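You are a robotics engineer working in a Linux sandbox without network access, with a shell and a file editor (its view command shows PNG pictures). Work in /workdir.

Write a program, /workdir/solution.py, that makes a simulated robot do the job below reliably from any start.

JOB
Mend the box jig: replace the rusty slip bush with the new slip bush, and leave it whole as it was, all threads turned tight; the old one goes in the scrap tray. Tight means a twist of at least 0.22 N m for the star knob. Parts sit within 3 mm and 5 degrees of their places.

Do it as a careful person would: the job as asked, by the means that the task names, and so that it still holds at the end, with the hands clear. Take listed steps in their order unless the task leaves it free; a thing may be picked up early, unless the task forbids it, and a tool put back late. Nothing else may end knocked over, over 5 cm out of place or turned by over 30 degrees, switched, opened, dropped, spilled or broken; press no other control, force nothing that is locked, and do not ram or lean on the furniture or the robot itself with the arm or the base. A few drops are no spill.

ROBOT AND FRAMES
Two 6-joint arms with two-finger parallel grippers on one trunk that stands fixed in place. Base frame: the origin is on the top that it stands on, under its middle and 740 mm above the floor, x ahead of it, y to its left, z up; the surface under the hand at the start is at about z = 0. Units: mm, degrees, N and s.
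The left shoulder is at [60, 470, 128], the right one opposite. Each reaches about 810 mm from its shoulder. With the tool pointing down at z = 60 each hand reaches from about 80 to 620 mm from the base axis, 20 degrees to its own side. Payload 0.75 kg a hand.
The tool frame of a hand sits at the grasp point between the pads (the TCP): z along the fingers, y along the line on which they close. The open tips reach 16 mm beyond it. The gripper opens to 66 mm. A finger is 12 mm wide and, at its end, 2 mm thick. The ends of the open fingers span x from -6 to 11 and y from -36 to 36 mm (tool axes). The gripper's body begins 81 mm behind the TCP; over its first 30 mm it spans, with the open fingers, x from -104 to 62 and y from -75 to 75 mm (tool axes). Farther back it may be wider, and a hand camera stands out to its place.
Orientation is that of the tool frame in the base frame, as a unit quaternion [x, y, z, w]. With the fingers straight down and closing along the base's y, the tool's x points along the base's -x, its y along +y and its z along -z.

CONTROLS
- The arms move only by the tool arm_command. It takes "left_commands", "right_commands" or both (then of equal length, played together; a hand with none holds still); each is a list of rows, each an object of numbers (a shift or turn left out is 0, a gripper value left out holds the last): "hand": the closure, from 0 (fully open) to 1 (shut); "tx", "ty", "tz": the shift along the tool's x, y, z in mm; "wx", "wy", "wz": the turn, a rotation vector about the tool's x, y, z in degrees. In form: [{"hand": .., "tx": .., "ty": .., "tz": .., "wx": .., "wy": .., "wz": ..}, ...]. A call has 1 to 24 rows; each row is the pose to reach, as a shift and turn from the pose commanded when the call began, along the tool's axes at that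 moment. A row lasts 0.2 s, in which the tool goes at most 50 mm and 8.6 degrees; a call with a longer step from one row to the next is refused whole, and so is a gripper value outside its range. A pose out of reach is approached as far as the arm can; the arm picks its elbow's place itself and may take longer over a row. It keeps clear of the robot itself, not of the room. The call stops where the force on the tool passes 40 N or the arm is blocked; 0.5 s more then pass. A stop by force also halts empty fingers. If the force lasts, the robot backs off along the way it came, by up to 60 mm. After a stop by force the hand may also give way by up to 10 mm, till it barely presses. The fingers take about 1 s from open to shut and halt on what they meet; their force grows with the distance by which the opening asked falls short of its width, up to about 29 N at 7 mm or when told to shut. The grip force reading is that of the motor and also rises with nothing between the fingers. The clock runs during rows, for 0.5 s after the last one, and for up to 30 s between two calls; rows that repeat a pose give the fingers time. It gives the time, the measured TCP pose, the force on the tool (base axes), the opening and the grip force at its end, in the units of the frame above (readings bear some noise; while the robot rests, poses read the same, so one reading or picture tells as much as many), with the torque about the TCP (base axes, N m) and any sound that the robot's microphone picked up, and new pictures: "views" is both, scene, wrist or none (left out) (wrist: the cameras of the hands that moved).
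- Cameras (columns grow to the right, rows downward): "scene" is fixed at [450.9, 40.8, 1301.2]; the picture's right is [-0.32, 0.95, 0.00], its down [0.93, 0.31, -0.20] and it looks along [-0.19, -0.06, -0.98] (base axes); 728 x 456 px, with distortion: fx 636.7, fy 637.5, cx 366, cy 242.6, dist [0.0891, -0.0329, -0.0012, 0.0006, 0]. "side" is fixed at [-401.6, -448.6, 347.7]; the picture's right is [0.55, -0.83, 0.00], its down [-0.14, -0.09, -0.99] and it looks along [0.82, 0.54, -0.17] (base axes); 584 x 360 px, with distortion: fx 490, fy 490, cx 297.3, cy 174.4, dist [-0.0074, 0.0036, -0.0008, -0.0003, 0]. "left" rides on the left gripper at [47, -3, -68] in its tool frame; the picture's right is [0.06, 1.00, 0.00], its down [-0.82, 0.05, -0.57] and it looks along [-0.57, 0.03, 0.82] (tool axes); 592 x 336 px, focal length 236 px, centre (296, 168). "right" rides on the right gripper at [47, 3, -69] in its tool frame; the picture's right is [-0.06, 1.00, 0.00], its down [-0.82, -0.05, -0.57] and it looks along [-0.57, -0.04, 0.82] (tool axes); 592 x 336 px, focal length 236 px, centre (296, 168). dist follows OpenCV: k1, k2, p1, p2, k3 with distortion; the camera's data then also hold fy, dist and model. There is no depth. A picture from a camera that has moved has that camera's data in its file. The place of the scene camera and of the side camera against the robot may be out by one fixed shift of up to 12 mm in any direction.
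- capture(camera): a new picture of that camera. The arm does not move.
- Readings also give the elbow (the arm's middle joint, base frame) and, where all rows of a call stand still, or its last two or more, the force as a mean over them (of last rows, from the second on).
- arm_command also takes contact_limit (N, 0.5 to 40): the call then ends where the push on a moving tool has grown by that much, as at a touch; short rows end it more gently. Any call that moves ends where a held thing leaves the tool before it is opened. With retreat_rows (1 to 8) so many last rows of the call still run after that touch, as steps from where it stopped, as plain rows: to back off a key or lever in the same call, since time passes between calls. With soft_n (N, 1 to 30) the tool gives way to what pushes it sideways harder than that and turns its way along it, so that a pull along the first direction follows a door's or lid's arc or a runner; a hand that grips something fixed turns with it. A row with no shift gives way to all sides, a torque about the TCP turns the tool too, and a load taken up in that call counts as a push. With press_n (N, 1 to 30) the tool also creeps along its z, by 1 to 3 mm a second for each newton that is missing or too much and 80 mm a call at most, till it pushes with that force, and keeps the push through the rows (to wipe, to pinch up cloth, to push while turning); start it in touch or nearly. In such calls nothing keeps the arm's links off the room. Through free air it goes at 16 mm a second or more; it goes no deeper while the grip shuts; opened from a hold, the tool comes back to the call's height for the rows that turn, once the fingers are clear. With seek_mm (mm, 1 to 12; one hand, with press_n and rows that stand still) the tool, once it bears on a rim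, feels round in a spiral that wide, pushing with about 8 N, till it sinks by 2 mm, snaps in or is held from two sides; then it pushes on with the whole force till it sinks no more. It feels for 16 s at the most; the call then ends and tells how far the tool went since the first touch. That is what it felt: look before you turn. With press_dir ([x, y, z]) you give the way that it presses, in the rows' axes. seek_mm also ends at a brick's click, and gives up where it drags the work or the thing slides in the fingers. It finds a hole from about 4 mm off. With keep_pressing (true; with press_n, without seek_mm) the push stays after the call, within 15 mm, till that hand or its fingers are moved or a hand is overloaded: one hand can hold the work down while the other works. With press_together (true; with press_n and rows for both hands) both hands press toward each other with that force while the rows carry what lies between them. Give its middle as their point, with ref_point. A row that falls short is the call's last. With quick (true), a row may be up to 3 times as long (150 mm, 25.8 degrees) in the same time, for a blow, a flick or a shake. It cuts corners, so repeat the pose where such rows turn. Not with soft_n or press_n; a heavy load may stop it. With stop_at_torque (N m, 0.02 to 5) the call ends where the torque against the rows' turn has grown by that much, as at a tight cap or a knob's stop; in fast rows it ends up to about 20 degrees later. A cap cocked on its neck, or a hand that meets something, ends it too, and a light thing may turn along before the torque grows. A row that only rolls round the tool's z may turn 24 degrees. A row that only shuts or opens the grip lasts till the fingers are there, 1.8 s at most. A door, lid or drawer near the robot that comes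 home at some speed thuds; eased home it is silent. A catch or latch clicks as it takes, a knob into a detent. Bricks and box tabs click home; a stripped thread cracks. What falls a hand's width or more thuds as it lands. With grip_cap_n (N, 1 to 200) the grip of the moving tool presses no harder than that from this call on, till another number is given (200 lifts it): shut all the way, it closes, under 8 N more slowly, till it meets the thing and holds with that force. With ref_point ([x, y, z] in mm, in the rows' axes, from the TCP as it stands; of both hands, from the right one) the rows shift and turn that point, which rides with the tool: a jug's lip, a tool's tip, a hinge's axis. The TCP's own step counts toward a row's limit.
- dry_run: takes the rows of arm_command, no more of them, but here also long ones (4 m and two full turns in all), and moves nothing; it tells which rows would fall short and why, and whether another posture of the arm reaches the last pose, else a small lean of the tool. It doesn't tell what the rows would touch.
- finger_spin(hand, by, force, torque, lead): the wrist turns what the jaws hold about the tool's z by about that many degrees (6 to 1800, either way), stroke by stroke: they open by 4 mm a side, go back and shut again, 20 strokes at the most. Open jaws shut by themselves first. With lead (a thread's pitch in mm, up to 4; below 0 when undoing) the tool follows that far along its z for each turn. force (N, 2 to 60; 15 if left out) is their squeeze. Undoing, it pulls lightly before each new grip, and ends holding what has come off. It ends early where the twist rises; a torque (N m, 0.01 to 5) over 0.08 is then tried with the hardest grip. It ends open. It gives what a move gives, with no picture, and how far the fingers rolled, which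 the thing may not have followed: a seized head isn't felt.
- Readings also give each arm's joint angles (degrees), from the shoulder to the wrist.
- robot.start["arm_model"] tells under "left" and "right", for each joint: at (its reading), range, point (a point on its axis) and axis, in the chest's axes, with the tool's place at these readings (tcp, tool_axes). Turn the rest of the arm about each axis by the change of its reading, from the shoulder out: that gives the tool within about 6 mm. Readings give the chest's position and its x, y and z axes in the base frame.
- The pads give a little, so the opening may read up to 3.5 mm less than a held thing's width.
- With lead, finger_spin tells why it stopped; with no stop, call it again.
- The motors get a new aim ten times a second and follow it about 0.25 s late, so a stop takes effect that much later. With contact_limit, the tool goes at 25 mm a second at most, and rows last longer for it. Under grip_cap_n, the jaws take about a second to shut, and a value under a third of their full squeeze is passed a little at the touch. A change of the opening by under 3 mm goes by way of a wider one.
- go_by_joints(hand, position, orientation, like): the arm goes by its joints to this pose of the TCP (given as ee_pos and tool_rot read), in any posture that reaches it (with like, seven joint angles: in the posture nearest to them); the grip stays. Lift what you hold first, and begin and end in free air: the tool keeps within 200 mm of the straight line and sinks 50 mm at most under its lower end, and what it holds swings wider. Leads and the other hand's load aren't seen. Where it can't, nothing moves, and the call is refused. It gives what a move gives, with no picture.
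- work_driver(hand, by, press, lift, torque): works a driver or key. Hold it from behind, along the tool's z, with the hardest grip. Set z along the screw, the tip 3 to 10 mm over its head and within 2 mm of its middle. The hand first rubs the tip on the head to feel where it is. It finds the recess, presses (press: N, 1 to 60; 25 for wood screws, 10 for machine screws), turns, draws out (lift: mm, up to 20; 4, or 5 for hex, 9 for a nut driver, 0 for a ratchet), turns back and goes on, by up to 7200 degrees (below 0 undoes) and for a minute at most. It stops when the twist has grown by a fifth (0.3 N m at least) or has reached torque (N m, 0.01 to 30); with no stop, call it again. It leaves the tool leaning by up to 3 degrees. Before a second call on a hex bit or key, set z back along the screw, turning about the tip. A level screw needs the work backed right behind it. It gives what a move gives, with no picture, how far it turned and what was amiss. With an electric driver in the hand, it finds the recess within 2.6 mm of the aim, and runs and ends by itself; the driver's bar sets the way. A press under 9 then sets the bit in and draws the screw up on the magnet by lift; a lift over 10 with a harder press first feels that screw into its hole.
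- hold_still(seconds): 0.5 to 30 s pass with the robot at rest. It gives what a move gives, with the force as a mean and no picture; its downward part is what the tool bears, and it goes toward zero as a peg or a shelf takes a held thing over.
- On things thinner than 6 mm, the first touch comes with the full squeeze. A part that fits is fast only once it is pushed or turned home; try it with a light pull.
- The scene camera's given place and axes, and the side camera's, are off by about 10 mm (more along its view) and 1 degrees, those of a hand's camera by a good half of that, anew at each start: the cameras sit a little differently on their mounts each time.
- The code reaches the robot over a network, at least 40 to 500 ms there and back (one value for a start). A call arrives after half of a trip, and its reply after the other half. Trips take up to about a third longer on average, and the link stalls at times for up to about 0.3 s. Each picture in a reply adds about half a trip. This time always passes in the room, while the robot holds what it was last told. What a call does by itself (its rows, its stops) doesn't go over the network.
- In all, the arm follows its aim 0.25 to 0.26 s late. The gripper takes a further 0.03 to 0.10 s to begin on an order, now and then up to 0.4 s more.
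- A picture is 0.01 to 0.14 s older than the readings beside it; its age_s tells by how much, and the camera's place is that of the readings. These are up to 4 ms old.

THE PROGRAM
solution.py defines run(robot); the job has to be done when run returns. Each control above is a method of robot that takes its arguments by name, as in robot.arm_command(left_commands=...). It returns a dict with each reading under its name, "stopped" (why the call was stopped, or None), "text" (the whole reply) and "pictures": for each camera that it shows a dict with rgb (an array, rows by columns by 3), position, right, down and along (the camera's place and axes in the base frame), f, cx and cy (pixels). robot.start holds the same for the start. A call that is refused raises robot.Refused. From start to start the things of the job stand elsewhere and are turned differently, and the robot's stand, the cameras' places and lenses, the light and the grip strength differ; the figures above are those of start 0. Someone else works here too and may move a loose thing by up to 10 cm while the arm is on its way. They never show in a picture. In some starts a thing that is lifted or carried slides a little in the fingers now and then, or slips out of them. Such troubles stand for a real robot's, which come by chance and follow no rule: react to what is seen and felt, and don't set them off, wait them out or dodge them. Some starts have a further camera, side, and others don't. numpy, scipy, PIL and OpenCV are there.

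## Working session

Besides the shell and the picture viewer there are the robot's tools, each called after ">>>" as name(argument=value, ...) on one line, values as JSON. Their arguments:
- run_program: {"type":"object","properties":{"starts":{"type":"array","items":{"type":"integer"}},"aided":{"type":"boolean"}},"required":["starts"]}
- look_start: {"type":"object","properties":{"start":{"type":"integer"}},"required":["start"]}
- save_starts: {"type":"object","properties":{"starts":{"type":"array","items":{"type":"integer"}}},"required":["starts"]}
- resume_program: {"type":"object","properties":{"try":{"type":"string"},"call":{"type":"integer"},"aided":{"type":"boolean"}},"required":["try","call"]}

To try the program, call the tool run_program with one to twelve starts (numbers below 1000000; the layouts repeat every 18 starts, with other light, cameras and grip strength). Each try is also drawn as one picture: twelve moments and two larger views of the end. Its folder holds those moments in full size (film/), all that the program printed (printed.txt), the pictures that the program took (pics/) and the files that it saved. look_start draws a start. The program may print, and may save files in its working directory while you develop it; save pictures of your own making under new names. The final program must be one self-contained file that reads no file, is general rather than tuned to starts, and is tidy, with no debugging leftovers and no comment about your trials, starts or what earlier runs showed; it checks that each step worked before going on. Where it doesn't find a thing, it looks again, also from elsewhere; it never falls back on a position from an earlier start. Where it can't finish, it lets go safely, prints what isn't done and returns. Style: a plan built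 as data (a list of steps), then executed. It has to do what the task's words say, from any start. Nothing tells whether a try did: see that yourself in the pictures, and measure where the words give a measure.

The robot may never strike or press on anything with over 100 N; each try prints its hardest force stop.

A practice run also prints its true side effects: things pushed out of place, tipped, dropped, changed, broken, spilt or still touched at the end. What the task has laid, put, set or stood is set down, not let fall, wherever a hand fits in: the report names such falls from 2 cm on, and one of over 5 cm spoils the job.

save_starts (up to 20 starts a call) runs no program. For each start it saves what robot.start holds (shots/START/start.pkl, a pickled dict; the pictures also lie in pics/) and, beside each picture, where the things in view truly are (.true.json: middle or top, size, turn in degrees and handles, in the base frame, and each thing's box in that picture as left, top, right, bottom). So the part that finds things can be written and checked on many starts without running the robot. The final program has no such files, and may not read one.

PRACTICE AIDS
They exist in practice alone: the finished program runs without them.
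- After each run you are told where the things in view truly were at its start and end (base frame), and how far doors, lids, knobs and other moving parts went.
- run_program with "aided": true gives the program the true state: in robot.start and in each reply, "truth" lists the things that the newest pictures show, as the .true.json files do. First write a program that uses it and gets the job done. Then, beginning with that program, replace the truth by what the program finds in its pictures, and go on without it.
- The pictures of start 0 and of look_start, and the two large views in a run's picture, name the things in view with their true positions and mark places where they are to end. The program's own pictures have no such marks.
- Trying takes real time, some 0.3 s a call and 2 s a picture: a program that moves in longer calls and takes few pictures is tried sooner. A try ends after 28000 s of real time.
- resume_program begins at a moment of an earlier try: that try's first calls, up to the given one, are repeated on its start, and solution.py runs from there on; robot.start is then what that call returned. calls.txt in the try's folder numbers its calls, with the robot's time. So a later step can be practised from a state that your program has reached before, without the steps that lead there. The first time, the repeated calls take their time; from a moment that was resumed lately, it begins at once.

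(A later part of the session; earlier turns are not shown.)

```bash
cd /workdir/dev; cat p1_geom.py p2_vision.py
```

```text
"""Mend the box jig: change its rusty slip bush for the new one."""
from collections import namedtuple
from contextlib import suppress
from copy import copy
from dataclasses import dataclass, replace
from functools import cached_property
from itertools import product
from operator import attrgetter

import cv2
import numpy as np
from scipy import ndimage
from scipy.sparse.csgraph import dijkstra
from scipy.spatial.transform import Rotation

# ---------------------------------------------------------------- geometry
# Poses are 4 x 4 matrices; lengths are in mm and angles in degrees.

X, Y, Z = np.eye(3)


def pose(position=(0, 0, 0), rotation=np.eye(3)):
    out = np.eye(4)
    out[:3, :3], out[:3, 3] = rotation, position
    return out


def shift(x=0.0, y=0.0, z=0.0):
    return pose((x, y, z))


def lifted(frame, height):
    return shift(z=height) @ frame


def turn(axis, angle=1.0):
    vector = np.asarray(axis, float) * angle
    return pose(rotation=Rotation.from_rotvec(vector, degrees=True).as_matrix())


def twists(steps):
    """Poses from rows of a shift and a rotation vector."""
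    steps = np.atleast_2d(np.array(steps, float))
    out = np.tile(np.eye(4), (len(steps), 1, 1))
    out[:, :3, :3] = Rotation.from_rotvec(steps[:, 3:], degrees=True).as_matrix()
    out[:, :3, 3] = steps[:, :3]
    return out


def twist(step):
    return twists(step)[0]


def untwist(frame):
    return np.r_[frame[:3, 3], Rotation.from_matrix(frame[:3, :3]).as_rotvec(degrees=True)]


def inverse(frame):
    return pose(-frame[:3, :3].T @ frame[:3, 3], frame[:3, :3].T)


def carry(frame, points):
    """Points taken through one pose, or through each of a stack of poses."""
    if frame.ndim == 2:
        return np.asarray(points, float) @ frame[:3, :3].T + frame[:3, 3]
    return points @ frame[:, :3, :3].transpose(0, 2, 1) + frame[:, None, :3, 3]


def norm(vector):
    return np.linalg.norm(vector, axis=-1)


def unit(vector):
    return vector / np.maximum(norm(vector), 1e-9)[..., None]


def angle_between(a, b):
    return np.degrees(np.arccos(np.clip(unit(a) @ unit(b), -1, 1)))


def yaw_of(frame):
    return np.degrees(np.arctan2(frame[1, 0], frame[0, 0]))


def wrapped(angle, period=360.0):
    return (angle + period / 2) % period - period / 2


def gap(goal, frame):
    """Shift and turn, in the outer axes, that take a pose to the goal."""
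    rotation = Rotation.from_matrix(goal[:3, :3] @ frame[:3, :3].T)
    return np.r_[goal[:3, 3] - frame[:3, 3], rotation.as_rotvec(degrees=True)]


def moved(frame, step):
    """The pose shifted, and turned about its own origin, in the outer axes."""
    return pose(frame[:3, 3] + step[:3], turn(step[3:])[:3, :3] @ frame[:3, :3])


def grid(*axes):
    return np.stack(np.meshgrid(*axes, indexing="ij"), -1).reshape(-1, len(axes))


def span(limit, step):
    count = int(round(limit / step))
    return np.arange(-count, count + 1) * float(step)


# ---------------------------------------------------------------- shapes

WOOD, RED, GREY = (205, 170, 130), (165, 70, 65), (130, 135, 150)
BLACK, BLUE, RUST, YELLOW = (50, 50, 55), (40, 70, 150), (140, 72, 40), (200, 175, 40)
METAL = (np.nan,) * 3   # mirrors its surroundings, so its edges may run either way
TINTS = {WOOD: (0.18, -0.25), METAL: (-0.04, 0.04), RED: (0.74, -0.08), BLUE: (-0.1, 0.38), RUST: (0.58, -0.48),
         YELLOW: (0.12, -1.34)}

CELL = 3.0              # the bench is mapped in square cells
CELLS = grid(np.arange(-120, 660, CELL), np.arange(-720, 520, CELL))
PLAN_SIZE = tuple(len(np.unique(axis)) for axis in CELLS.T)

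Edges = namedtuple("Edges", "points tangents tones")
Fit = namedtuple("Fit", "pose support count firmness", defaults=(0.0, 0, None))


def circle(radius, x=0.0, y=0.0, corners=36):
    angles = np.arange(corners) * 2 * np.pi / corners
    return np.c_[x + radius * np.cos(angles), y + radius * np.sin(angles)]


def rectangle(half_x, half_y, x=0.0, y=0.0):
    return np.array([(1, -1), (1, 1), (-1, 1), (-1, -1)]) * (half_x, half_y) + (x, y)


def raised(outline, z):
    return np.c_[outline, np.full(len(outline), float(z))]


def along_outline(outline, spacing=3.0):
    """Points along a closed outline, with the direction and the number of their side."""
    sides = np.roll(outline, -1, 0) - outline
    counts = np.maximum(1, np.round(norm(sides) / spacing)).astype(int)
    index = np.repeat(np.arange(len(outline)), counts)
    share = np.concatenate([(np.arange(n) + 0.5) / n for n in counts])
    return outline[index] + sides[index] * share[:, None], unit(sides)[index], index


class Prism:
    """An anticlockwise outline drawn out along z, with round holes in its end faces."""

    def __init__(self, outline, low, high, colour, holes=(), traced=True, hollow=False):
        self.outline, self.low, self.high = np.asarray(outline, float), low, high
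        self.colour, self.traced, self.hollow = colour, traced, hollow
        self.rim, self.rim_way, self.rim_side = along_outline(self.outline)
        self.holes = [along_outline(circle(*hole, corners=24)[::-1]) for hole in holes]
        sides = np.roll(self.outline, -1, 0) - self.outline
        self.normals = np.c_[sides[:, 1], -sides[:, 0]]

    def remoteness(self, eye):
        return (abs(np.clip(eye[2], self.low, self.high) - eye[2]),
                norm(self.outline.mean(0) - eye[:2]))

    def edges(self, eye):
        """The edges that face the eye, as (points, tangents, kind), the solid on their left."""
        facing = ((eye[:2] - self.outline) * self.normals).sum(1) > 0
        seen = facing[self.rim_side]
        found = []
        for z, face_seen, way in ((self.high, eye[2] > self.high, 1), (self.low, eye[2] < self.low, -1)):
            rim, tangents = raised(self.rim, z), way * raised(self.rim_way, 0)
            if not face_seen:
                found.append((rim[seen], -tangents[seen], "outline"))
                continue
            found.append((rim[~seen], tangents[~seen], "outline"))
            if not self.hollow:
                found.append((rim[seen], tangents[seen], "crease"))
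            found += [(raised(p, z), way * raised(t, 0), "hole") for p, t, _ in self.holes]
        heights = np.arange(self.low + 1.5, self.high - 1, 2.0)
        for corner in np.flatnonzero(facing != np.roll(facing, 1)):
            points = np.c_[np.tile(self.outline[corner], (len(heights), 1)), heights]
            found.append((points, np.tile(-Z if facing[corner] else Z, (len(heights), 1)), "outline"))
        return found

    @cached_property
    def surface(self):
        """Points that are spread over the walls and the upper face."""
        middle = self.outline.mean(0)
        rings = np.linspace(0, 1, int(norm(self.rim - middle).min() / 6) + 2)[:0 if self.hollow else -1]
        levels = np.linspace(self.low, self.high, int((self.high - self.low) / 7) + 2)
        return np.concatenate([raised(self.rim, z) for z in levels]
                              + [raised(middle + ring * (self.rim[::2] - middle), self.high) for ring in rings])

    def paint(self, canvas, view, frame, value):
        ends = [view.project(carry(frame, raised(self.outline, z))) for z in (self.low, self.high)]
        if not np.isfinite(ends).all():
            return
        low, high = np.round(np.clip(ends, -9000, 9000) * 8).astype(np.int32)
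        sides = np.stack([low, np.roll(low, -1, 0), np.roll(high, -1, 0), high], 1)
        for polygon in (low, high, *sides):
            cv2.fillPoly(canvas, [polygon], value, shift=3)


# ---------------------------------------------------------------- pictures

class View:
    """A picture with its lens; fitted poses are in the camera's own frame."""

    def __init__(self, picture):
        self.rgb = picture["rgb"].astype(np.float32)
        self.smooth = cv2.GaussianBlur(self.rgb, (0, 0), 0.6)
        self.size = np.array(self.rgb.shape[1::-1])
        self.focal = np.array([picture["f"], picture.get("fy", picture["f"])])
        self.centre = np.array([picture["cx"], picture["cy"]], float)
        self.distortion = np.asarray(picture.get("dist", np.zeros(5)), float)
        axes = np.array([picture[name] for name in ("right", "down", "along")]).T
        self.camera = pose(picture["position"], Rotation.from_matrix(axes).as_matrix())
        self.hidden = np.zeros(self.rgb.shape[:2], np.uint8)

    @cached_property
    def colours(self):
        """For each known colour, the pixels that come nearest to it; the bench tells the picture's cast."""
        tints, light, wood_light = tint(self.smooth), self.smooth[..., 1], 160.0
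        for _ in range(3):
            near = (norm(tints - TINTS[WOOD]) < 0.12) & (light > 70)
            if near.mean() > 0.02:
                tints, wood_light = tints - np.median(tints[near], 0) + TINTS[WOOD], np.median(light[near])
        nearest = np.argmin([norm(tints - value) for value in TINTS.values()], 0)
        masks = {colour: nearest == number for number, colour in enumerate(TINTS)}
        masks[BLACK] = masks[METAL] & (light < 0.62 * wood_light) | masks[WOOD] & (light < 0.35 * wood_light)
        masks[METAL] &= ~masks[BLACK]
        masks[WOOD] &= ~masks[BLACK]
        return masks

    @cached_property
    def ground(self):
        """The pixels of what parts may lie on: the bench, the jig's base and the tray."""
        return self.colours[WOOD] | self.colours[RED] | self.colours[YELLOW]

    def isolated(self, colour):
        """The same view, with all that has another colour painted over like the bench."""
        own = ndimage.binary_fill_holes(ndimage.binary_opening(self.colours[colour], np.ones((3, 3))))
        share = cv2.GaussianBlur(own.astype(np.float32), (0, 0), 0.6)[..., None]
        view = copy(self)
        view.rgb = view.smooth = share * self.smooth + (1 - share) * np.float32(WOOD)
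        view.colours, view.ground = {**self.colours, colour: own}, ~own
        return view

    def project(self, points):
        depth = np.where(points[..., 2:] > 5, points[..., 2:], np.nan)
        flat = points[..., :2] / depth
        if self.distortion.any():
            k1, k2, p1, p2, k3 = self.distortion
            x, y = flat[..., 0], flat[..., 1]
            r2 = np.minimum(x * x + y * y, 1.0)
            radial = 1 + r2 * (k1 + r2 * (k2 + r2 * k3))
            flat = np.stack([x * radial + 2 * p1 * x * y + p2 * (r2 + 2 * x * x),
                             y * radial + 2 * p2 * x * y + p1 * (r2 + 2 * y * y)], -1)
        return flat * self.focal + self.centre

    def plan(self, mask, z):
        """The cells of the bench, at some height, that lie in sight on a mask's pixels."""
        pixels = self.project(carry(inverse(self.camera), raised(CELLS, z)))
        return (self.contains(pixels) & self.read((mask > 0) & (self.hidden == 0), pixels)).reshape(PLAN_SIZE)

    def contains(self, pixels, margin=2):
        return ((pixels >= margin) & (pixels <= self.size - 1 - margin)).all(-1)

    def read(self, image, pixels):
        index = np.clip(np.round(np.nan_to_num(pixels)), 0, self.size - 1).astype(int)
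        return image[index[..., 1], index[..., 0]]

    def sample(self, image, pixels):
        where = np.nan_to_num(pixels, nan=-9.0).astype(np.float32)
        return cv2.remap(image, where, None, cv2.INTER_LINEAR, borderMode=cv2.BORDER_REPLICATE)

    def trace(self, frame, edges):
        """The pixels of edge points, and their normals out of the solid."""
        pixels = self.project(carry(frame, edges.points))
        way = unit(self.project(carry(frame, edges.points + 0.2 * edges.tangents)) - pixels)
        return pixels, np.stack([-way[..., 1], way[..., 0]], -1)

    def cover(self, shape, frame):
        """The pixels that a shape covers."""
        mask = np.zeros_like(self.hidden)
        for prism in shape:
            prism.paint(mask, self, frame, 1)
        return cv2.dilate(mask, np.ones((5, 5), np.uint8))

    def visible_edges(self, shape, frame, hidden):
        """A shape's edges in sight, each with the step in colour that it should show."""
        eye = inverse(frame)[:3, 3]
        order = sorted(shape, key=lambda prism: prism.remoteness(eye), reverse=True)
        labels = np.zeros_like(self.hidden)
        for number, prism in enumerate(order, 1):
            prism.paint(labels, self, frame, number)
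        labels[hidden > 0] = len(order) + 1
        colours = np.array([WOOD] + [prism.colour for prism in order] + [METAL])
        parts = [(np.zeros((0, 3)),) * 3]
        for number, prism in enumerate(order, 1):
            for points, tangents, kind in prism.edges(eye) if prism.traced else ():
                pixels, normals = self.trace(frame, Edges(points, tangents, None))
                inner, outer = (self.read(labels, pixels + way * normals) for way in (-1.5, 2.5))
                beyond = outer < number if kind == "outline" else outer == number
                keep = self.contains(pixels, 3) & (inner == number) & beyond
                tones = unit(colours[number] - colours[outer])
                if kind != "outline":
                    tones[:] = unit(np.ones(3)) if kind == "hole" and prism.colour not in (BLACK, METAL) else 0
                parts.append((points[keep], tangents[keep], np.nan_to_num(tones[keep])))
        return Edges(*(np.concatenate(column) for column in zip(*parts)))

    def find_edges(self, pixels, normals, tones, reach):
        """How far along each normal the best edge lies, and how strong it is."""
        steps = span(reach + 2, 0.5)
        profile = self.sample(self.smooth, pixels[:, None] + steps[:, None] * normals[:, None])
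        strength = contrast(profile[:, :-4] - profile[:, 4:], tones[:, None])
        steps = steps[2:-2]
        middle = strength[:, 1:-1]
        peaks = (middle >= strength[:, :-2]) & (middle >= strength[:, 2:])
        merit = np.sqrt(middle) * peaks * np.exp(-0.5 * (steps[1:-1] / (0.8 * reach)) ** 2)
        best, rows = merit.argmax(1) + 1, np.arange(len(pixels))
        before, peak, after = (strength[rows, best + k] for k in (-1, 0, 1))
        fine = np.clip(0.5 * (after - before) / np.maximum(2 * peak - before - after, 1e-3), -1, 1)
        return steps[best] + 0.5 * fine, np.where(merit.max(1) > 0, peak, 0)

    def fit(self, edges_at, frame, doubt, reaches, pivot=None):
        """Pull a pose onto the picture's edges, within a doubt about the axes of the pivot."""
        pivot = frame if pivot is None else pivot
        rest, step, doubt = inverse(pivot) @ frame, np.zeros(6), np.array(doubt, float)
        for reach in reaches:
            frame = pivot @ twist(step) @ rest
            edges = edges_at(frame)
            if len(edges.points) < 12:
                return Fit(frame)
            pixels, normals = self.trace(frame, edges)
            offsets, strength = self.find_edges(pixels, normals, edges.tones, reach)
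            targets = pixels + offsets[:, None] * normals
            trust = np.clip((strength - 6) / 25, 0, 1)
            for _ in range(4):
                trials = pivot @ twists(step + np.r_[np.zeros((1, 6)), 0.01 * np.eye(6)]) @ rest
                misses = np.nan_to_num(((self.project(carry(trials, edges.points)) - targets) * normals).sum(-1))
                slopes = (misses[1:] - misses[0]) / 0.01
                weights = 2 * trust / (1 + (misses[0] / max(0.35 * reach, 0.6)) ** 2) ** 2
                firmness = (slopes * weights) @ slopes.T + np.diag(doubt ** -2)
                step -= np.linalg.solve(firmness, (slopes * weights) @ misses[0] + step / doubt ** 2)
        agreed = (np.abs(misses[0]) < 1.0) & (strength > 10)
        return Fit(pivot @ twist(step) @ rest, agreed.mean(), int(agreed.sum()), firmness)

    def rank(self, edges, frames, blur):
        """How well each of many poses lays the same edges on the blurred picture."""
        blurred = cv2.GaussianBlur(self.rgb, (0, 0), blur)
        stride = max(1, len(edges.points) // 220)
        edges = Edges(*(column[::stride] for column in edges))
        scores = []
        for batch in np.array_split(frames, len(frames) // 500 + 1):
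            pixels, normals = self.trace(batch, edges)
            inner, outer = (self.sample(blurred, pixels + way * blur * normals) for way in (-1.2, 1.2))
            strength = contrast(inner - outer, edges.tones)
            clear = self.contains(pixels) & (self.read(self.hidden, pixels) == 0)
            scores.append(np.where(clear, strength / (strength + 30), 0.15).mean(1))
        return np.concatenate(scores)

    def locate(self, shape, frame, doubt, steps=None, pivot=None, hidden=None, blur=2.0, tries=4):
        """The pose of a shape, sought among steps about the pivot and then fitted."""
        hidden = self.hidden if hidden is None else hidden

        def edges_at(trial):
            return self.visible_edges(shape, trial, hidden)

        if steps is None:
            return self.fit(edges_at, frame, doubt, (6, 4, 2.5, 1.5, 1.5), pivot)
        pivot = frame if pivot is None else pivot
        pivots = pivot @ twists(steps)
        frames = pivots @ inverse(pivot) @ frame
        edges = self.visible_edges(shape, frame, np.zeros_like(hidden))
        if len(edges.points) < 12:
            return Fit(frame)
        scores = self.rank(edges, frames, blur)
        marks = self.project(carry(frames, edges.points[::len(edges.points) // 8]))
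        fits = []
        for _ in range(tries):
            best = scores.argmax()
            fits.append(self.fit(edges_at, frames[best], doubt, (2.5 * blur, 4, 2.5, 1.5, 1.5), pivots[best]))
            scores[np.nan_to_num(norm(marks - marks[best])).max(1) < 3 * blur] = 0
        return max(fits, key=lambda fit: fit.support * fit.count)


def tint(rgb):
    """Red and blue against green, whatever the brightness."""
    logs = np.log(rgb + 8.0)
    return logs[..., ::2] - logs[..., 1:2]


def contrast(steps, tones):
    """The size of steps in colour, as far as they go the way that is expected."""
    size = norm(steps)
    agreement = np.where(tones.any(-1), np.maximum((steps * tones).sum(-1), 0), 0.7 * size)
    return np.sqrt(size * agreement)
```

```bash
cd /workdir/dev; cat p3_arm.py
```

```text
# ---------------------------------------------------------------- arms

JOINTS = [0, 1, 3, 4, 5, 6]     # the third of the seven readings is no joint
FULL_OPENING = 66.0
ROW_NAMES = ("tx", "ty", "tz", "wx", "wy", "wz")


class Trouble(Exception):
    """A step did not come off."""


def pointing_down(position, yaw=0.0):
    """Fingers down; at yaw 0 they close along y, and the camera is on the robot's side."""
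    return pose(position, turn(Z, yaw)[:3, :3] @ np.diag([-1.0, 1.0, -1.0]))


def finger_edges(opening):
    """The outline of both fingers near their tips, as the hand's camera sees it."""
    points, tangents = [], []
    for side in (-1, 1):
        corners = np.array([(13.34, 12.27, -8.7), (8.66, 0.32, 16.3), (-1.13, -0.14, 15.2), (-10.39, 2.46, -9.8)])
        corners = (corners + Y * opening / 2) * (1, side, 1)
        for a, b, shares in zip(corners, corners[1:], (np.linspace(0, 0.9, 30), np.linspace(0.15, 0.85, 10),
                                                        np.linspace(0.08, 1.2, 30))):
            points.append(a + (b - a) * shares[:, None])
            tangents.append(np.tile(unit(b - a) * side, (len(shares), 1)))
    points = np.concatenate(points)
    return Edges(points, np.concatenate(tangents), np.tile(-unit(np.ones(3)), (len(points), 1)))


FINGER_HULL = np.array([(8.7, 0, 16.3), (8.7, 0.5, 16.3), (-1.1, 0, 15.2), (13.3, 12.3, -8.7), (-10.4, 2.4, -9.8),
                        (17, 22, -28), (-20, 5, -36), (20, 60, -42), (-20, 60, -42)])


class Arm:
    """One arm: its kinematics, the play in its joints, and where its tool truly is."""

    def __init__(self, link, side):
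        self.link, self.side = link, side
        model, chest = link.last["arm_model"][side], np.array(link.last["chest position"])
        self.home = pose(model["tcp"] + chest, Rotation.from_matrix(np.transpose(model["tool_axes"])).as_matrix())
        self.signs = np.r_[np.ones(5), np.sign(self.home[:3, 2] @ model["axis"][-1])]   # the roll counts clockwise
        self.zero, self.ranges = np.array(model["at"])[JOINTS] * self.signs, np.array(model["range"])[JOINTS]
        self.points = np.array(model["point"])[JOINTS] + chest
        self.axes = unit(np.array(model["axis"])[JOINTS]) * self.signs[:, None]
        self.shoulder = self.points[1]
        self.aim = None                     # the pose last commanded, while that is known
        self.closure = 0.0
        self.way = np.zeros(6)              # the way in which each joint last went
        self.play_trim = np.zeros((2, 6))
        self.error = np.zeros(9)            # of the six joint readings and of the arm's place
        self.error_spread = np.diag(np.array([1.5, 1, 1, 2.5, 2.5, 2.5, 15, 15, 4]) ** 2)
        self.calibrated = False
        self.mount = None                   # the camera in the tool's frame

    # Readings

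    @property
    def reading(self):
        last = self.link.last
        return pose(last[self.side + "_ee_pos"], Rotation.from_quat(last[self.side + "_tool_rot"]).as_matrix())

    @property
    def joints(self):
        return self.solve(self.reading, np.array(self.link.last[self.side + "_joint angles"])[JOINTS] * self.signs)

    @property
    def opening(self):
        return self.link.last[self.side + "_opening"]

    @property
    def torque(self):
        """The twist against a clockwise roll, the wrist's friction included."""
        return -self.reading[:3, 2] @ self.link.last[self.side + "_torque"]

    @property
    def upthrust(self):
        return self.link.last[self.side + "_wrist_force"][2]

    @property
    def tool(self):
        return self.true_pose(self.joints)

    # Kinematics

    def forward(self, joints):
        """The tool's pose, and how it changes with each joint."""
        rotations = Rotation.from_rotvec(self.axes * (joints - self.zero)[:, None], degrees=True).as_matrix()
        frame, axes, points = np.eye(4), [], []
        for axis, point, rotation in zip(self.axes, self.points, rotations):
            axes.append(frame[:3, :3] @ axis)
            points.append(carry(frame, point))
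            frame = frame @ pose(point - rotation @ point, rotation)
        frame = frame @ self.home
        return frame, np.r_[np.radians(np.cross(axes, frame[:3, 3] - points)).T, np.transpose(axes)]

    def true_pose(self, joints):
        return shift(*self.error[6:]) @ self.forward(joints + self.error[:6])[0]

    def solve(self, goal, joints):
        joints = np.array(joints, float)
        for _ in range(40):
            frame, slopes = self.forward(joints)
            change = np.linalg.solve(slopes.T @ slopes + 1e-5 * np.eye(6), slopes.T @ gap(goal, frame))
            joints += change / max(1, np.abs(change).max() / 15)
            if np.abs(change).max() < 1e-3:
                break
        return joints

    def joints_for(self, goal, seed):
        return self.solve(shift(*-self.error[6:]) @ goal, seed + self.error[:6]) - self.error[:6]

    def to_wrist(self, goal):
        return carry(goal, (0, 0, -200)) - self.shoulder - self.error[6:]

    def strain(self, goal):
        """By how much a pose is too far from the shoulder, or too close to its foot, to be taken with ease."""
        cramped = 202 - norm(carry(goal, (0, 0, -60)) - self.shoulder + 98 * Z)
        return max(0, norm(self.to_wrist(lifted(goal, 30))) - 555, 3 * cramped)

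    def posture_for(self, goal, spare=5):
        """The joints, elbow up and forearm unrolled, that reach a true pose with room to spare."""
        away = self.to_wrist(goal)
        past_post = norm(self.shoulder[:2] + np.linspace(0, 1, 30)[:, None] * away[:2]).min()
        if norm(away) > 603 - spare or norm(away[:2]) < 105 + 5 * spare or past_post < 50 + 2 * spare:
            return None
        waist = np.degrees(np.arctan2(away[1], away[0])) * self.axes[0, 2]
        straight = self.forward(np.array([waist, 10, 85, 0, 85, 0]))[0]
        roll = untwist(inverse(straight) @ goal)[5]
        joints = self.joints_for(goal, np.array([waist, 10, 85, 0, 85, roll]))
        joints[5] = wrapped(joints[5])
        inside = (joints > self.ranges[:, 0] + spare) & (joints < self.ranges[:, 1] - spare)
        return joints if inside.all() and joints[4] > 10 and norm(gap(goal, self.true_pose(joints))) < 0.5 else None

    def within_reach(self, goal):
        """The pose, drawn towards the shoulder if it is too far off."""
        for _ in range(60):
            away = self.to_wrist(goal)
            if norm(away) < 594:
                break
            goal = shift(*-3 * unit(away * (1, 1, 0))) @ goal
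        return goal

    def line(self, start, end, pace):
        """Poses on the straight line between two postures, each with a posture close to it."""
        first, last = self.true_pose(start)[:3, 3], self.true_pose(end)[:3, 3]
        count = int(max(norm(last - first) / pace, np.abs(end - start).max() / 7.5)) + 1
        for share in np.arange(1, count + 1) / count:
            blend = start + share * (end - start)
            yield pose(first + share * (last - first), self.true_pose(blend)[:3, :3]), blend

    def path_through(self, goals, pace):
        """Joint postures along straight lines, the wrist rolling the way that its range allows."""
        path = [self.joints]
        for goal in goals:
            end = self.posture_for(goal, spare=1)
            if end is None:
                raise Trouble(f"a place is out of the {self.side} hand's reach")
            path += [self.joints_for(*step) for step in self.line(path[-1], end, pace)]
        return path

    def learn_pose(self, true_tool, spread):
        """Update the errors of the readings from a tool pose that a picture shows, with its spread in tool axes."""
        self.error_spread += np.diag(np.array([0.1] * 6 + [0.7] * 3) ** 2)
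        slopes = np.c_[self.forward(self.joints + self.error[:6])[1], np.eye(6)[:, :3]]
        axes = np.kron(np.eye(2), true_tool[:3, :3])
        noise = axes @ spread @ axes.T + np.diag(np.array([0.12] * 3 + [0.1] * 3) ** 2)
        gain = self.error_spread @ slopes.T @ np.linalg.inv(slopes @ self.error_spread @ slopes.T + noise)
        self.error += gain @ gap(true_tool, self.tool)
        self.error_spread -= gain @ slopes @ self.error_spread

    # Motion

    def lead(self, joints, way):
        """How far a command must lie beyond the joints to move them that way; 0 is at rest."""
        reach = norm(self.forward(joints)[0][:2, 3] - self.shoulder[:2])
        back, forth = self.play_trim + [(-0.12, -0.0055 * reach, -0.9, -0.1, -0.3, -0.2),
                                        (0.18, 0.0, 0.05, 0.1, 0.35, 0.3)]
        return (back + forth) / 2 + way * (forth - back) / 2

    def slack_aim(self):
        """The command under which the arm rests where it is, and presses on nothing."""
        joints = self.joints
        return self.forward(joints + self.lead(joints, 0))[0]

    def take_aim(self):
        """Learn the commanded pose, by commanding the one at which the arm rests."""
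        aim = self.slack_aim()
        try:
            self.link.call("go_by_joints", hand=self.side, position=aim[:3, 3].tolist(),
                           orientation=Rotation.from_matrix(aim[:3, :3]).as_quat().tolist(),
                           like=list(self.link.last[self.side + "_joint angles"]))
        except Trouble:
            aim = self.reading
        self.aim, self.way = aim, np.zeros(6)

    def send(self, aims, **options):
        """Command a run of poses; tells whether it went through without a stop."""
        poses, last = [], self.aim
        for aim in aims:
            step = gap(aim, last)
            count = int(max(norm(step[:3]) / 48, norm(step[3:]) / 8.4)) + 1
            poses += [moved(last, step * k / count) for k in range(1, count + 1)]
            last = aim
        for first in range(0, len(poses), 24):
            part = poses[first:first + 24]
            rows = [dict(zip(ROW_NAMES, untwist(inverse(self.aim) @ p).tolist()), hand=self.closure) for p in part]
            reply = self.link.call("arm_command", **{self.side + "_commands": rows}, **options)
            self.aim = part[-1]
            if reply["stopped"]:
                self.aim = None
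                return False
        return True

    def move(self, *goals, pace=35.0, free=True, **options):
        """Take the tool in straight lines through true poses, leading each joint by its play."""
        if self.aim is None:
            self.take_aim()
        path = self.path_through(goals, pace)
        aims, mark = [], path[0]
        for joints in path[1:]:
            going = np.abs(joints - mark) > (0.02, 0.04, 0.06, 0.08, 0.08, 0.15)
            self.way, mark = np.where(going, np.sign(joints - mark), self.way), np.where(going, joints, mark)
            aims.append(self.forward(joints + self.lead(joints, self.way))[0])
        if not self.send(aims + aims[-1:], **options):
            return False
        if free and norm(gap(goals[-1], self.tool)[:3]) < 5:
            short = np.clip(path[-1] - self.joints, -0.5, 0.5)
            self.play_trim = np.clip(self.play_trim + 0.25 * short * np.array([self.way < 0, self.way > 0]), -0.6, 0.6)
        return True

    def settle(self, goal, within, pace=12.0):
        """Move, and correct until the tool rests close to the goal; tells whether the way was free."""
        for _ in range(4):
            if not self.move(goal, pace=pace) or self.bears_above(goal):
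                return False
            miss = gap(goal, self.tool)
            if norm(miss[:2]) < within and abs(miss[2]) < 2.5 * within and norm(miss[3:]) < 1:
                break
        return True

    def relax(self):
        if self.aim is None:
            self.take_aim()
        self.way = np.zeros(6)
        self.send([self.slack_aim()] * 2)

    def bears_above(self, goal):
        return self.tool[2, 3] > goal[2, 3] + 2.5 and self.upthrust > 7 or self.upthrust > 15

    def roll(self, angle, pace=24.0, advance=0.0, **options):
        """Turn the wrist about the fingers' axis, clockwise as seen from behind them."""
        if self.aim is None:
            self.take_aim()
        count = min(24, int(abs(angle) / pace) + 1)
        rows = [dict(wz=angle * k / count, tz=advance * k / count, hand=self.closure) for k in range(1, count + 1)]
        reply = self.link.call("arm_command", **{self.side + "_commands": rows + rows[-1:][:24 - count]}, **options)
        self.aim = None if reply["stopped"] else self.aim @ turn(Z, angle) @ shift(z=advance)
        return not reply["stopped"]

    def seek(self, force):
        """Feel round for a hole under the part in the hand, and push it in."""
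        down = (self.tool[:3, :3].T @ -Z).tolist()
        self.link.call("arm_command", **{self.side + "_commands": [dict(hand=self.closure)] * 3},
                       press_n=force, press_dir=down, seek_mm=3)
        self.aim = None

    def set_fingers(self, opening, **options):
        if self.aim is None:
            self.take_aim()
        self.closure = float(np.clip(1 - opening / FULL_OPENING, 0, 1))
        self.send([self.aim] * 2, **options)

    # Sight

    def look(self):
        """A new picture from this hand, with its camera's true pose and the fingers masked."""
        view = View(self.link.call("capture", camera=self.side)["pictures"][self.side])
        if self.mount is not None:
            view.camera = self.tool @ self.mount
            for side in (-1, 1):
                hull = (FINGER_HULL + Y * self.opening / 2) * (1, side, 1)
                pixels = view.project(carry(inverse(self.mount), hull))
                pixels = np.clip(pixels[np.isfinite(pixels).all(1)], -9000, 9000)
                cv2.fillConvexPoly(view.hidden, cv2.convexHull(np.round(pixels).astype(np.int32)), 1)
            view.hidden = cv2.dilate(view.hidden, np.ones((7, 7), np.uint8))
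        return view

    def find_mount(self):
        """Work out how the camera sits on the hand from where it sees the fingertips."""
        view, edges = self.look(), finger_edges(self.opening)
        tool = inverse(view.camera) @ self.reading
        frames = tool @ twists(grid(span(16, 1.6), span(12, 1.5), span(18, 2), [0], [0], [0]))
        fit = view.fit(lambda _: edges, frames[view.rank(edges, frames, 2.5).argmax()],
                       (6, 6, 6, 0.5, 0.5, 0.5), (6, 4, 2.5, 1.5))
        if fit.support > 0.85:
            self.mount = inverse(fit.pose)
        return self.mount is not None


class Link:
    """The robot, with its latest readings."""

    def __init__(self, robot):
        self.robot, self.last = robot, dict(robot.start)

    def call(self, name, **arguments):
        try:
            reply = getattr(self.robot, name)(**arguments)
        except self.robot.Refused as refusal:
            raise Trouble(f"{name} was refused: {refusal}") from refusal
        self.last.update(reply)
        return reply
```

```bash
cd /workdir/dev; cat p4_things.py
```

```text
# ---------------------------------------------------------------- things

BUSH_ROW = (-72.0, -32.0, 32.0, 72.0)       # along the jig, from its stud
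PINS = (-104.4, 104.4)
PITCH, THREAD_LENGTH = 1.25, 7.5
UPRIGHT = np.eye(4)
RESTING = (8, 8, 2, 0.5, 0.5, 15)           # the doubt about a thing that rests on the level
TUMBLED = (8, 8, 12, 15, 15, 15)            # and about one that rests anyhow
SURE, DOUBT = 0.47, 0.17                    # the likeness that proves a thing, and how much less is worth a look

Sighting = namedtuple("Sighting", "merit place")
by_merit = attrgetter("merit")


@dataclass(eq=False)
class Thing:
    """Something to be found; its frame has z up, and lies under its middle."""
    name: str
    shape: list
    colour: tuple
    half_size: tuple        # of its patch of colour, seen from above
    level: float            # the height of that patch
    rests: tuple            # the poses in which it lies still, each with the turn after which it looks alike

    @property
    def sure(self):
        """The likeness that leaves no doubt; a colour that nothing else has needs less proof from edges."""
        return 0.36 if self.colour in (RUST, BLUE) else SURE


@dataclass(eq=False)
class Part(Thing):
    """A thing to be handled."""
    width: float            # between the pads
    waist: float            # the height at which the pads take it
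    pad_offset: float       # of its axis along the tool's x
    across: tuple           # the tool's turns about that axis
    period: float           # the turn about its axis that makes no difference
    seat_level: float
    entry: float            # how far above its seat it meets the hole or the stud
    leeway: float           # how far the tool may lean from its axis when it is fitted

    @property
    def middle(self):
        return Z * self.shape[-1].high / 2


def bush(name, colour):
    shape = [Prism(circle(8), 0, 18, colour, [(4,)]), Prism(circle(12), 18, 34.9, colour),
             Prism(circle(10.75), 34.9, 36, colour, [(5.25,)])]
    rests = ((UPRIGHT, 0), (shift(-22, 0, 12) @ turn(Y, 90), 360), (shift(z=36) @ turn(Y, 180), 0))
    return Part(name, shape, colour, (12, 12), 26, rests, 23, 27.5, 3, (0,), 1, 44, 18, 36)


def star(corners=60):
    angles = np.arange(corners) * 2 * np.pi / corners
    return circle(1, corners=corners) * (16.75 + 2.75 * np.cos(5 * angles))[:, None]


def bar_shape(foot):
    holes = [(6.35, 0, y) for y in BUSH_ROW] + [(3.1, 0, y) for y in PINS] + [(4.7, 0, 0)]
    return [Prism(rectangle(11, 113.8), foot, foot + 10, BLACK, holes)]


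def jig_shape(empty=None, barred=True):
    """The jig with its bushes, but for one empty hole, and with or without its bar."""
    shape = [Prism(rectangle(60, 130), 0, 10, RED),
             Prism(rectangle(30, 117.6), 43.2, 62, GREY, [] if empty is None else [(8.15, 0, empty)])]
    shape += [Prism(rectangle(30, 15, 0, y), 10, 43, RED, traced=False) for y in (-100, 100)]
    shape += [Prism(circle(11.7, 0, y), 62, 80, METAL, [(5.2, 0, y)], traced=not barred)
              for y in BUSH_ROW if y != empty]
    shape += [Prism(circle(radius, 0, y, 12), 90 if barred else 62, top, METAL, traced=False)
              for radius, y, top in ((3, PINS[0], 95), (4, 0, 100), (3, PINS[1], 95))]
    return shape + bar_shape(80) if barred else shape


UNDER_PLATE = [Prism(rectangle(30, 85), 10, 43, RED)]       # no hand gets in there from above
OLD, NEW = bush("rusty slip bush", RUST), bush("new slip bush", METAL)
BAR = Part("keeper bar", bar_shape(0), BLACK, (11, 114), 8, ((UPRIGHT, 180),), 22, 11, 3, (90, 270), 360, 80, 20, 0)
KNOB = Part("star knob", [Prism(circle(9.7), 0, 6, METAL, [(4.3,)]), Prism(star(), 6, 24, BLUE, [(4.3,)])],
            BLUE, (16, 16), 18,
            ((UPRIGHT, 72), (shift(z=24) @ turn(Y, 180), 72),
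             *((shift(-15, 0, 17.1) @ turn(Y, 90) @ turn(Z, spin), 360) for spin in (18, -18))),
            33.5, 16, 0, (0, 36), 72, 90, 10, 0)
TRAY = Thing("scrap tray", [Prism(rectangle(53, 73), 0, 35, YELLOW, hollow=True)],
             YELLOW, (53, 73), 18, ((UPRIGHT, 180),))
JIG = Thing("jig", jig_shape() + [Prism(circle(19.5), 90, 114, BLUE, traced=False)],
            RED, (60, 130), 10, ((UPRIGHT, 180),))


def posture(place):
    """0 for a part that stands upright, 1 for one that lies, 2 for one on its head."""
    return int(round(angle_between(place[:3, 2], Z) / 90))


def spun_like(part, place, other):
    """Of the poses in which a part looks the same at this place, the one that is turned most like the other."""
    spin = yaw_of(inverse(place) @ other)
    return place @ turn(Z, spin - wrapped(spin, part.period))


def grips(part, place, target, leeway):
    """Poses of the tool on a part, with their costs; they lean about half way from its posture to the target's."""
    halfway = 45 * (posture(place) + posture(target))
    turns = part.across + (18, 54) * (part is KNOB and posture(place) == 1)
    pads = shift(-part.pad_offset, 0, -12 if posture(place) == 2 else -8)
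    for offset, across, way in product(sorted(span(leeway, 12), key=abs), turns, (1, -1) if halfway % 180 else (1,)):
        lean = turn(Z, across) @ turn(Y, way * (halfway + offset))
        grip = shift(z=part.waist) @ lean @ pointing_down((0, 0, 0)) @ pads
        yield grip, 0.12 * abs(offset)
        if halfway == offset == 0 and part is not BAR:
            yield grip @ shift(z=-5), 4
        if offset == 0 and posture(place) == posture(target) == 1:
            yield from ((shift(*part.middle) @ lean @ pointing_down((0, 0, 0), yaw) @ pads, 6) for yaw in (90, -90))


def girth(part, grip):
    """What a part measures between the pads: its width or, if they take it by its ends, its height."""
    return 2 * part.middle[2] if abs(grip[2, 1]) > 0.8 else part.width


def laid(part, spots, way, heading):
    """The poses in which a part can be put on some spots in one posture; if it lies, then best across the heading."""
    rest = next((rest for rest, _ in part.rests if posture(rest) == way), UPRIGHT)
    if posture(rest) != 1:
        return [spot @ rest for spot in spots]
    return [shift(*spot[:3, 3]) @ turn(Z, heading + yaw) @ shift(*rest[:3, 3]) @ turn(Y, 90)
            for spot in spots[:5] for yaw in (90, -90, 45, -45, 135, -135, 0, 180)]


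def tumbles(part):
    """Turns that cover the ways in which a fallen part may have come to rest."""
    if part is BAR:
        return [turn(X, pitch) @ turn(Y, roll) for pitch, roll in grid(span(30, 10), np.arange(-60, 91, 30))]
    return [turn(Z, yaw) @ turn(Y, tilt) @ turn(Z, spin) for tilt in range(0, 181, 30)
            for yaw in np.linspace(0, 360, int(1 + 11.5 * np.sin(np.radians(tilt))), endpoint=False)
            for spin in range(0, part.period, 24)]


def wide_parts(cells, radius):
    """The cells of a map that a disc reaches while it stays inside a patch, whose small holes do not count."""
    depth = ndimage.distance_transform_edt(ndimage.binary_closing(cells, np.ones((5, 5)))) * CELL
    return ndimage.distance_transform_edt(depth <= radius) * CELL <= radius if depth.max() > radius else depth < 0


def patches(shown, crowded, allowed, half_size):
    """The allowed places and turns at which an oblong best covers shown cells, with no crowded ones around it."""
    reach = span(norm(np.array(half_size)) + 16, CELL)
    offsets = grid(reach, reach)
    yaws = np.arange(-90, 90, 5.0) if half_size[0] != half_size[1] else np.zeros(1)

    def share(cells, stamp):
        weights = (stamp / stamp.sum()).reshape(len(reach), -1)
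        return cv2.filter2D(cells.astype(np.float32), -1, weights, borderType=cv2.BORDER_CONSTANT).ravel()

    scores = []
    for yaw in yaws:
        beyond = (np.abs(offsets @ turn(Z, yaw)[:2, :2]) - half_size).max(1)
        scores.append(share(shown, beyond <= 0) * (1 - share(crowded, (beyond > 5) & (beyond <= 16))) ** 2)
    best, turns = np.max(scores, 0) * allowed.ravel(), yaws[np.argmax(scores, 0)]
    least = max(0.1, 0.25 * best.max())
    for _ in range(8 if len(yaws) == 1 else 3):
        cell = best.argmax()
        if best[cell] > least:
            yield shift(*CELLS[cell]) @ turn(Z, turns[cell])
        best[norm(CELLS - CELLS[cell]) < 2.5 * half_size[0]] = 0


def coloured_spots(view, thing, floors, ignored=False):
    """Spots at which a thing's colour shows, on a map of the heights at which it may rest."""
    own = view.colours[thing.colour]
    for floor in np.unique(floors[np.isfinite(floors)]):
        shown, counted, foreign = (view.plan(mask, floor + thing.level) for mask in (own, own > ignored, ~view.ground))
        narrow, allowed = ~wide_parts(shown, thing.half_size[0] + 10), floors == floor
        if (counted & narrow & allowed).any():
            crowded = np.maximum(shown, 0.5 * foreign) * narrow
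            for spot in patches(counted & narrow, crowded, allowed, thing.half_size):
                yield lifted(spot, floor)


def knob_face_agrees(view, frame):
    """Tells whether the knob's end face may have its colour: as blue as the rest on top, and steel below."""
    facing = unit(inverse(frame)[:3, 3] - KNOB.middle)[2]
    inner, outer = (view.read(view.colours[BLUE], view.project(carry(frame, raised(circle(radius), z)))).mean()
                    for radius, z in ((7.2, 24 * (facing > 0)), (12.5, 24)))
    return abs(facing) < 0.35 or (inner > outer - 0.4 if facing > 0 else inner < 0.5)


def likeness(view, thing, fit):
    """From 0 to 1, how well a fit explains the edges and the colours that a picture shows."""
    if fit.count < 12:
        return 0.0
    cover, clear = view.cover(thing.shape, fit.pose), view.hidden == 0
    inside = (cv2.erode(cover, np.ones((5, 5), np.uint8)) > 0) & clear
    width = 2 * int(5 * view.focal[0] / max(fit.pose[2, 3], 50)) + 1
    around = (cv2.dilate(cover, np.ones((width, width), np.uint8)) > cover) & clear
    if inside.sum() < 20 or around.sum() < 20:
        return 0.0
    own = view.colours[thing.colour]
    ground = view.ground & ~own
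    filled = min(1.0, own[inside].mean() / (0.1 if thing is KNOB else 0.3)) * np.sqrt(1 - ground[inside].mean())
    if thing is KNOB and not knob_face_agrees(view, fit.pose):
        filled *= 0.4
    apart = (1 - own[around].mean()) ** 3 if thing in (OLD, KNOB) else 0.7 + 0.3 * ground[around].mean()
    return fit.support * min(1.0, fit.count / 65) * filled * apart


def fit_resting(view, thing, spot, rest, slide, sweep, doubt, tries):
    """Fit a thing that rests near a spot, sliding and turning it on the level."""
    pivot = inverse(view.camera) @ spot
    blur = max(1.2, 1.2 * view.focal[0] / norm(pivot[:3, 3]))
    steps = grid(span(slide, 3), span(slide, 3), [0], [0], [0], span(sweep, min(8, 300 / thing.half_size[1] / 1.5)))
    return view.locate(thing.shape, pivot @ rest, doubt, steps, pivot, blur=blur, tries=tries)


def streak(view, spot, yaws):
    """The sighting of a steel bush that lies: its flanks mirror the bench, but its back shows as a grey streak."""
    points = grid([0], span(16, 2), np.arange(-5, 42, 2))
    template = np.maximum(np.abs(points[:, 1]) - np.where(points[:, 2] < 18, 6, 9), np.abs(points[:, 2] - 18) - 18) < 1
    grey = cv2.GaussianBlur(view.colours[METAL].astype(np.float32), (0, 0), 1)
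    lying, _ = NEW.rests[1]
    for steps in ((span(12, 3), span(12, 3), yaws), (span(3, 1), span(3, 1), span(10, 2.5))):
        spots = spot @ twists(grid(steps[0], steps[1], [0], [0], [0], steps[2]))
        seen = view.sample(grey, view.project(carry(inverse(view.camera) @ spots @ lying, points)))
        agreement = unit(seen - seen.mean(1, keepdims=True)) @ unit(template - template.mean())
        spot = spots[agreement.argmax()]
    pixels = view.project(carry(inverse(view.camera) @ spot @ lying, points[template]))
    clear = (view.contains(pixels) & (view.read(view.hidden, pixels) == 0)).mean()
    return Sighting(2.5 * (agreement.max() - 0.6) * clear ** 2, spot @ lying)


def sighting(view, thing, fit):
    return Sighting(likeness(view, thing, fit), view.camera @ fit.pose)


def afloat(part, found, floors):
    """A sighting, with less merit if it has the part sunk into what is under it."""
    middle = carry(found.place, part.middle)
    sunk = middle[2] - floors.flat[cell_of(middle[None])[0]] < min(part.middle[2], 12) - 6
    return Sighting(found.merit * (0.7 if sunk else 1), found.place)


def tumbled(view, part, spot):
    """The sighting of a part that is near a spot, turned anyhow."""
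    centre = inverse(view.camera) @ lifted(spot, min(15, part.level))
    blur = max(1.2, 1.5 * view.focal[0] / norm(centre[:3, 3]))
    pivots = centre @ twists(grid(span(9, 3), span(9, 3), [0], [0], [0], span(6, 3) if part is BAR else [0]))
    ranked = []
    for rest in tumbles(part):
        rest = rest @ shift(*-part.middle)
        edges = view.visible_edges(part.shape, centre @ rest, np.zeros_like(view.hidden))
        if len(edges.points) > 12:
            scores = view.rank(edges, pivots @ rest, blur)
            ranked.append((scores.max(), pivots[scores.argmax()], rest))
    fits = [view.locate(part.shape, pivot @ rest, TUMBLED, None, pivot)
            for _, pivot, rest in sorted(ranked, key=lambda entry: -entry[0])[:10]]
    return max((sighting(view, part, fit) for fit in fits), key=by_merit, default=Sighting(0.0, spot))


def track(view, thing, last):
    """The sighting of a thing that is still about where it was."""
    view = view.isolated(RUST) if thing is OLD else view
    spot, askew = shift(*carry(last, Z * thing.level / 2)), abs(wrapped(angle_between(last[:3, 2], Z), 90)) > 6
    best = sighting(view, thing, fit_resting(view, thing, spot, inverse(spot) @ last, 9, 0, TUMBLED if askew else RESTING, 2))
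    if thing is NEW and posture(last) == 1:
        heading = np.degrees(np.arctan2(last[1, 2], last[0, 2]))
        return max(best, streak(view, shift(*carry(last, 22 * Z) - 12 * Z), heading + span(12, 12)), key=by_merit)
    return best


def track_seated(view, part, last):
    """The sighting of a part on the jig, by as much of it as stands above the plate."""
    shown = replace(part, shape=[prism for prism in part.shape if part.seat_level + prism.low >= 62])
    spot, sweep = shift(*last[:3, 3]), 36 * (part is KNOB)
    fit = fit_resting(view, shown, spot, inverse(spot) @ last, 3, sweep, (2, 2, 4, 1, 1, 15 if sweep else 1), 3)
    return Sighting(fit.support * (likeness(view, shown, fit) > 0.2), view.camera @ fit.pose)


def search(view, thing, spots, doubt=RESTING, uneven=np.zeros(PLAN_SIZE, bool)):
    """Sightings of a thing near some spots, the likeliest first; on uneven ground it may be turned anyhow."""
    view = view.isolated(RUST) if thing is OLD else view
    best, oblong = [], thing.half_size[0] != thing.half_size[1]
    for spot in spots:
        found = [streak(view, spot, np.arange(0, 360, 15))] if thing is NEW else []
        for rest, period in thing.rests:
            yaws = np.arange(0, period, 45) if period == 360 else [0]
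            slide, sweep = max(12, 0.35 * thing.half_size[0]), 6 if oblong else period / len(yaws) / 2
            fits = [fit_resting(view, thing, spot @ turn(Z, yaw), rest, slide, sweep, doubt, 3 if len(yaws) == 1 else 1)
                    for yaw in yaws]
            found += [sighting(view, thing, fit) for fit in fits]
        best.append((max(found, key=by_merit), spot))
    best.sort(key=lambda entry: -entry[0].merit)
    found = [level for level, _ in best]
    for _, spot in best[:3]:
        if found[0].merit < 0.65 and uneven.flat[cell_of(spot[None, :3, 3])] and norm(gap(spot, view.camera)[:3]) < 320:
            merit, place = tumbled(view, thing, spot)
            found.append(Sighting(merit - 0.1, place))
    return sorted(found, key=by_merit, reverse=True)


# ---------------------------------------------------------------- room to move

def surface(shape, frame):
    return carry(frame, np.concatenate([prism.surface for prism in shape]))


def outside_box(points, low, high):
    return np.maximum(np.subtract(low, points), points - high).max(1)


def room_for_hand(tool, obstacles, closed, opened):
    """The gaps that are left around the fingers, over their travel, and around the rest of the hand."""
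    points = carry(inverse(tool), obstacles[norm(obstacles - carry(tool, (0, 0, -90))) < 210])
    x, y, back = points[:, 0], np.abs(points[:, 1]), 16 - points[:, 2]
    fingers = np.max([-back, back - 97, closed / 2 - y, y - opened / 2 - 2 - 0.42 * back,
                      x - 9 - 0.19 * back, -1 - 0.38 * back - x], 0)
    body = np.minimum(outside_box(points, (-104, -75, -210), (62, 75, -81)),
                      outside_box(points, (30, -20, -81), (62, 20, -52)))
    lowest = carry(tool, np.r_[grid((-104, 62), (-75, 75), [-81]), grid([62], (-20, 20), [-52])])[:, 2].min()
    return fingers.min(initial=99), body.min(initial=lowest)


def berth(tool, width, obstacles):
    """By how much the fingers can open beyond a width, and the gaps then left around them and the hand."""
    for play in (16, 12, 8):
        fingers, body = room_for_hand(tool, obstacles, width, width + play)
        if fingers > 1.5:
            break
    return play, fingers, body


def room_on_way(tool, obstacles, opening, load):
    """The least gap around the hand, and around the points of its load, which are in the tool's frame."""
    room = min(room_for_hand(tool, obstacles, 0, opening))
    if load is None:
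        return min(room, tool[2, 3] - 16)
    near = carry(inverse(tool), obstacles[norm(obstacles - tool[:3, 3]) < 160])
    return min(room, outside_box(near, load.min(0), load.max(0)).min(initial=carry(tool, load)[:, 2].min()))


def route(arm, goal, obstacles, load):
    """The stops on a short way to a pose that leaves room for the hand and its load."""
    def rooms(tools):
        return np.array([room_on_way(tool, obstacles, arm.opening, load) for tool in tools])

    stops, postures, above = [arm.tool, goal], [arm.joints, arm.posture_for(goal, spare=1)], []
    if postures[1] is None:
        raise Trouble(f"a place is out of the {arm.side} hand's reach")
    for end, aside, rise in product((0, 1), np.r_[[(0, 0)], circle(80, corners=8)], (0, 20, 45, 80, 130, 190)):
        stop = arm.within_reach(shift(*aside, rise) @ stops[end])
        joints = arm.posture_for(stop, spare=2)
        if joints is not None and rooms([stop])[0] > 8:
            if norm(gap(stop, stops[end])[:2]) < 0.3 * rise:
                above.append((end, len(stops)))
            stops.append(stop)
            postures.append(joints)

    # Legs are checked only once they lie on the best way; straight up from either end is always free.
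    points, rolls = np.array(stops)[:, :3, 3], np.array(postures)[:, 5]
    costs = 1.3 * (norm(points[:, None] - points) + 0.3 * np.abs(rolls[:, None] - rolls) + 25)
    checked = np.zeros(costs.shape, bool)
    for a, b in above:
        checked[a, b] = checked[b, a] = True
    for _ in range(300):
        lengths, before = dijkstra(costs, indices=1, return_predecessors=True)
        if not np.isfinite(lengths[0]):
            break
        way = [0]
        while way[-1] != 1:
            way.append(before[way[-1]])
        legs = [leg for leg in zip(way, way[1:]) if not checked[leg]]
        if not legs:
            return [stops[number] for number in way[1:]]
        for a, b in legs:
            room = rooms(tool for tool, _ in arm.line(postures[a], postures[b], 15))
            squeeze = (np.maximum(18 - room, 0) ** 2).sum() if room.min() > 2 else np.inf
            costs[a, b] = costs[b, a] = costs[a, b] / 1.3 + squeeze
            checked[a, b] = checked[b, a] = True
    raise Trouble(f"there is no clear way for the {arm.side} hand")


def footprint(frame, half_x, half_y):
    """The cells of the bench under an oblong."""
    return (np.abs(carry(inverse(frame), raised(CELLS, 0))[:, :2]) < (half_x, half_y)).all(1).reshape(PLAN_SIZE)


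def cell_of(points):
    index = np.round((points[:, :2] - CELLS[0]) / CELL).astype(int)
    return np.ravel_multi_index(index.T, PLAN_SIZE, mode="clip")


def near_to(points, distance):
    """The cells of the bench that lie within a distance of some points, as seen from above."""
    unmarked = np.ones(len(CELLS), bool)
    unmarked[cell_of(points)] = False
    return ndimage.distance_transform_edt(unmarked.reshape(PLAN_SIZE)) * CELL <= distance


class Bench:
    """Where the bench is bare, and how high the things stand that are no part of the job."""

    def __init__(self, shoulders):
        self.camera_rise = 0.0      # by how much the fixed camera is higher than it says
        self.bare = np.zeros(PLAN_SIZE, bool)
        self.tall = np.zeros(PLAN_SIZE, bool)
        self.standing = np.zeros((0, 3))
        robot = [Prism(circle(46), 0, 50, BLACK), Prism(circle(26), 50, 600, BLACK)]
        for x, y, _ in shoulders:
            robot += [Prism(circle(115, x - 45, y), 0, 20, BLACK), Prism(circle(65, x - 20, y), 20, 160, BLACK)]
        self.robot = surface(robot, UPRIGHT)
        self.under_robot = near_to(self.robot, 8)

    def learn(self, view, known):
        """Map the bench from a picture, but for the pixels of known things."""
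        pieces, _ = ndimage.label(ndimage.binary_opening(view.plan(view.colours[WOOD], 0), np.ones((4, 4))))
        self.bare |= (pieces > 0) & (np.bincount(pieces.ravel())[pieces] > (90 / CELL) ** 2)
        lit = view.plan(~view.colours[BLACK] & (known == 0), 0) & ~self.bare & ~self.under_robot
        wide = ndimage.binary_opening(ndimage.binary_closing(lit, np.ones((9, 9))) & ~self.bare, np.ones((14, 14)))
        clutter = ndimage.binary_dilation(wide, iterations=2) & ~self.bare

        # The small things are low; the wide ones may rise as steeply as the leaflet does from its foot.
        pieces, _ = ndimage.label(clutter)
        self.tall = clutter & (np.bincount(pieces.ravel())[pieces] > (140 / CELL) ** 2)
        heights = np.where(self.tall, np.minimum(2.1 * CELL * ndimage.distance_transform_edt(~self.bare), 270), 22)
        clutter[::2], clutter[:, ::2] = False, False
        self.standing = np.c_[CELLS[clutter.ravel()], heights[clutter]]

    def block(self, place):
        """Note that something stands at a place that was taken for bare."""
        self.standing = np.r_[self.standing, surface([Prism(circle(15), 0, 35, GREY)], shift(*place[:2, 3]))]

    def floors(self):
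        """The bench's height in the cells in which a loose thing may be."""
        beyond = ((CELLS[:, 0] < -95) | (CELLS[:, 0] > 500)).reshape(PLAN_SIZE)
        return np.where(ndimage.binary_dilation(self.tall, iterations=3) | self.under_robot | beyond, np.nan, 0.0)
```

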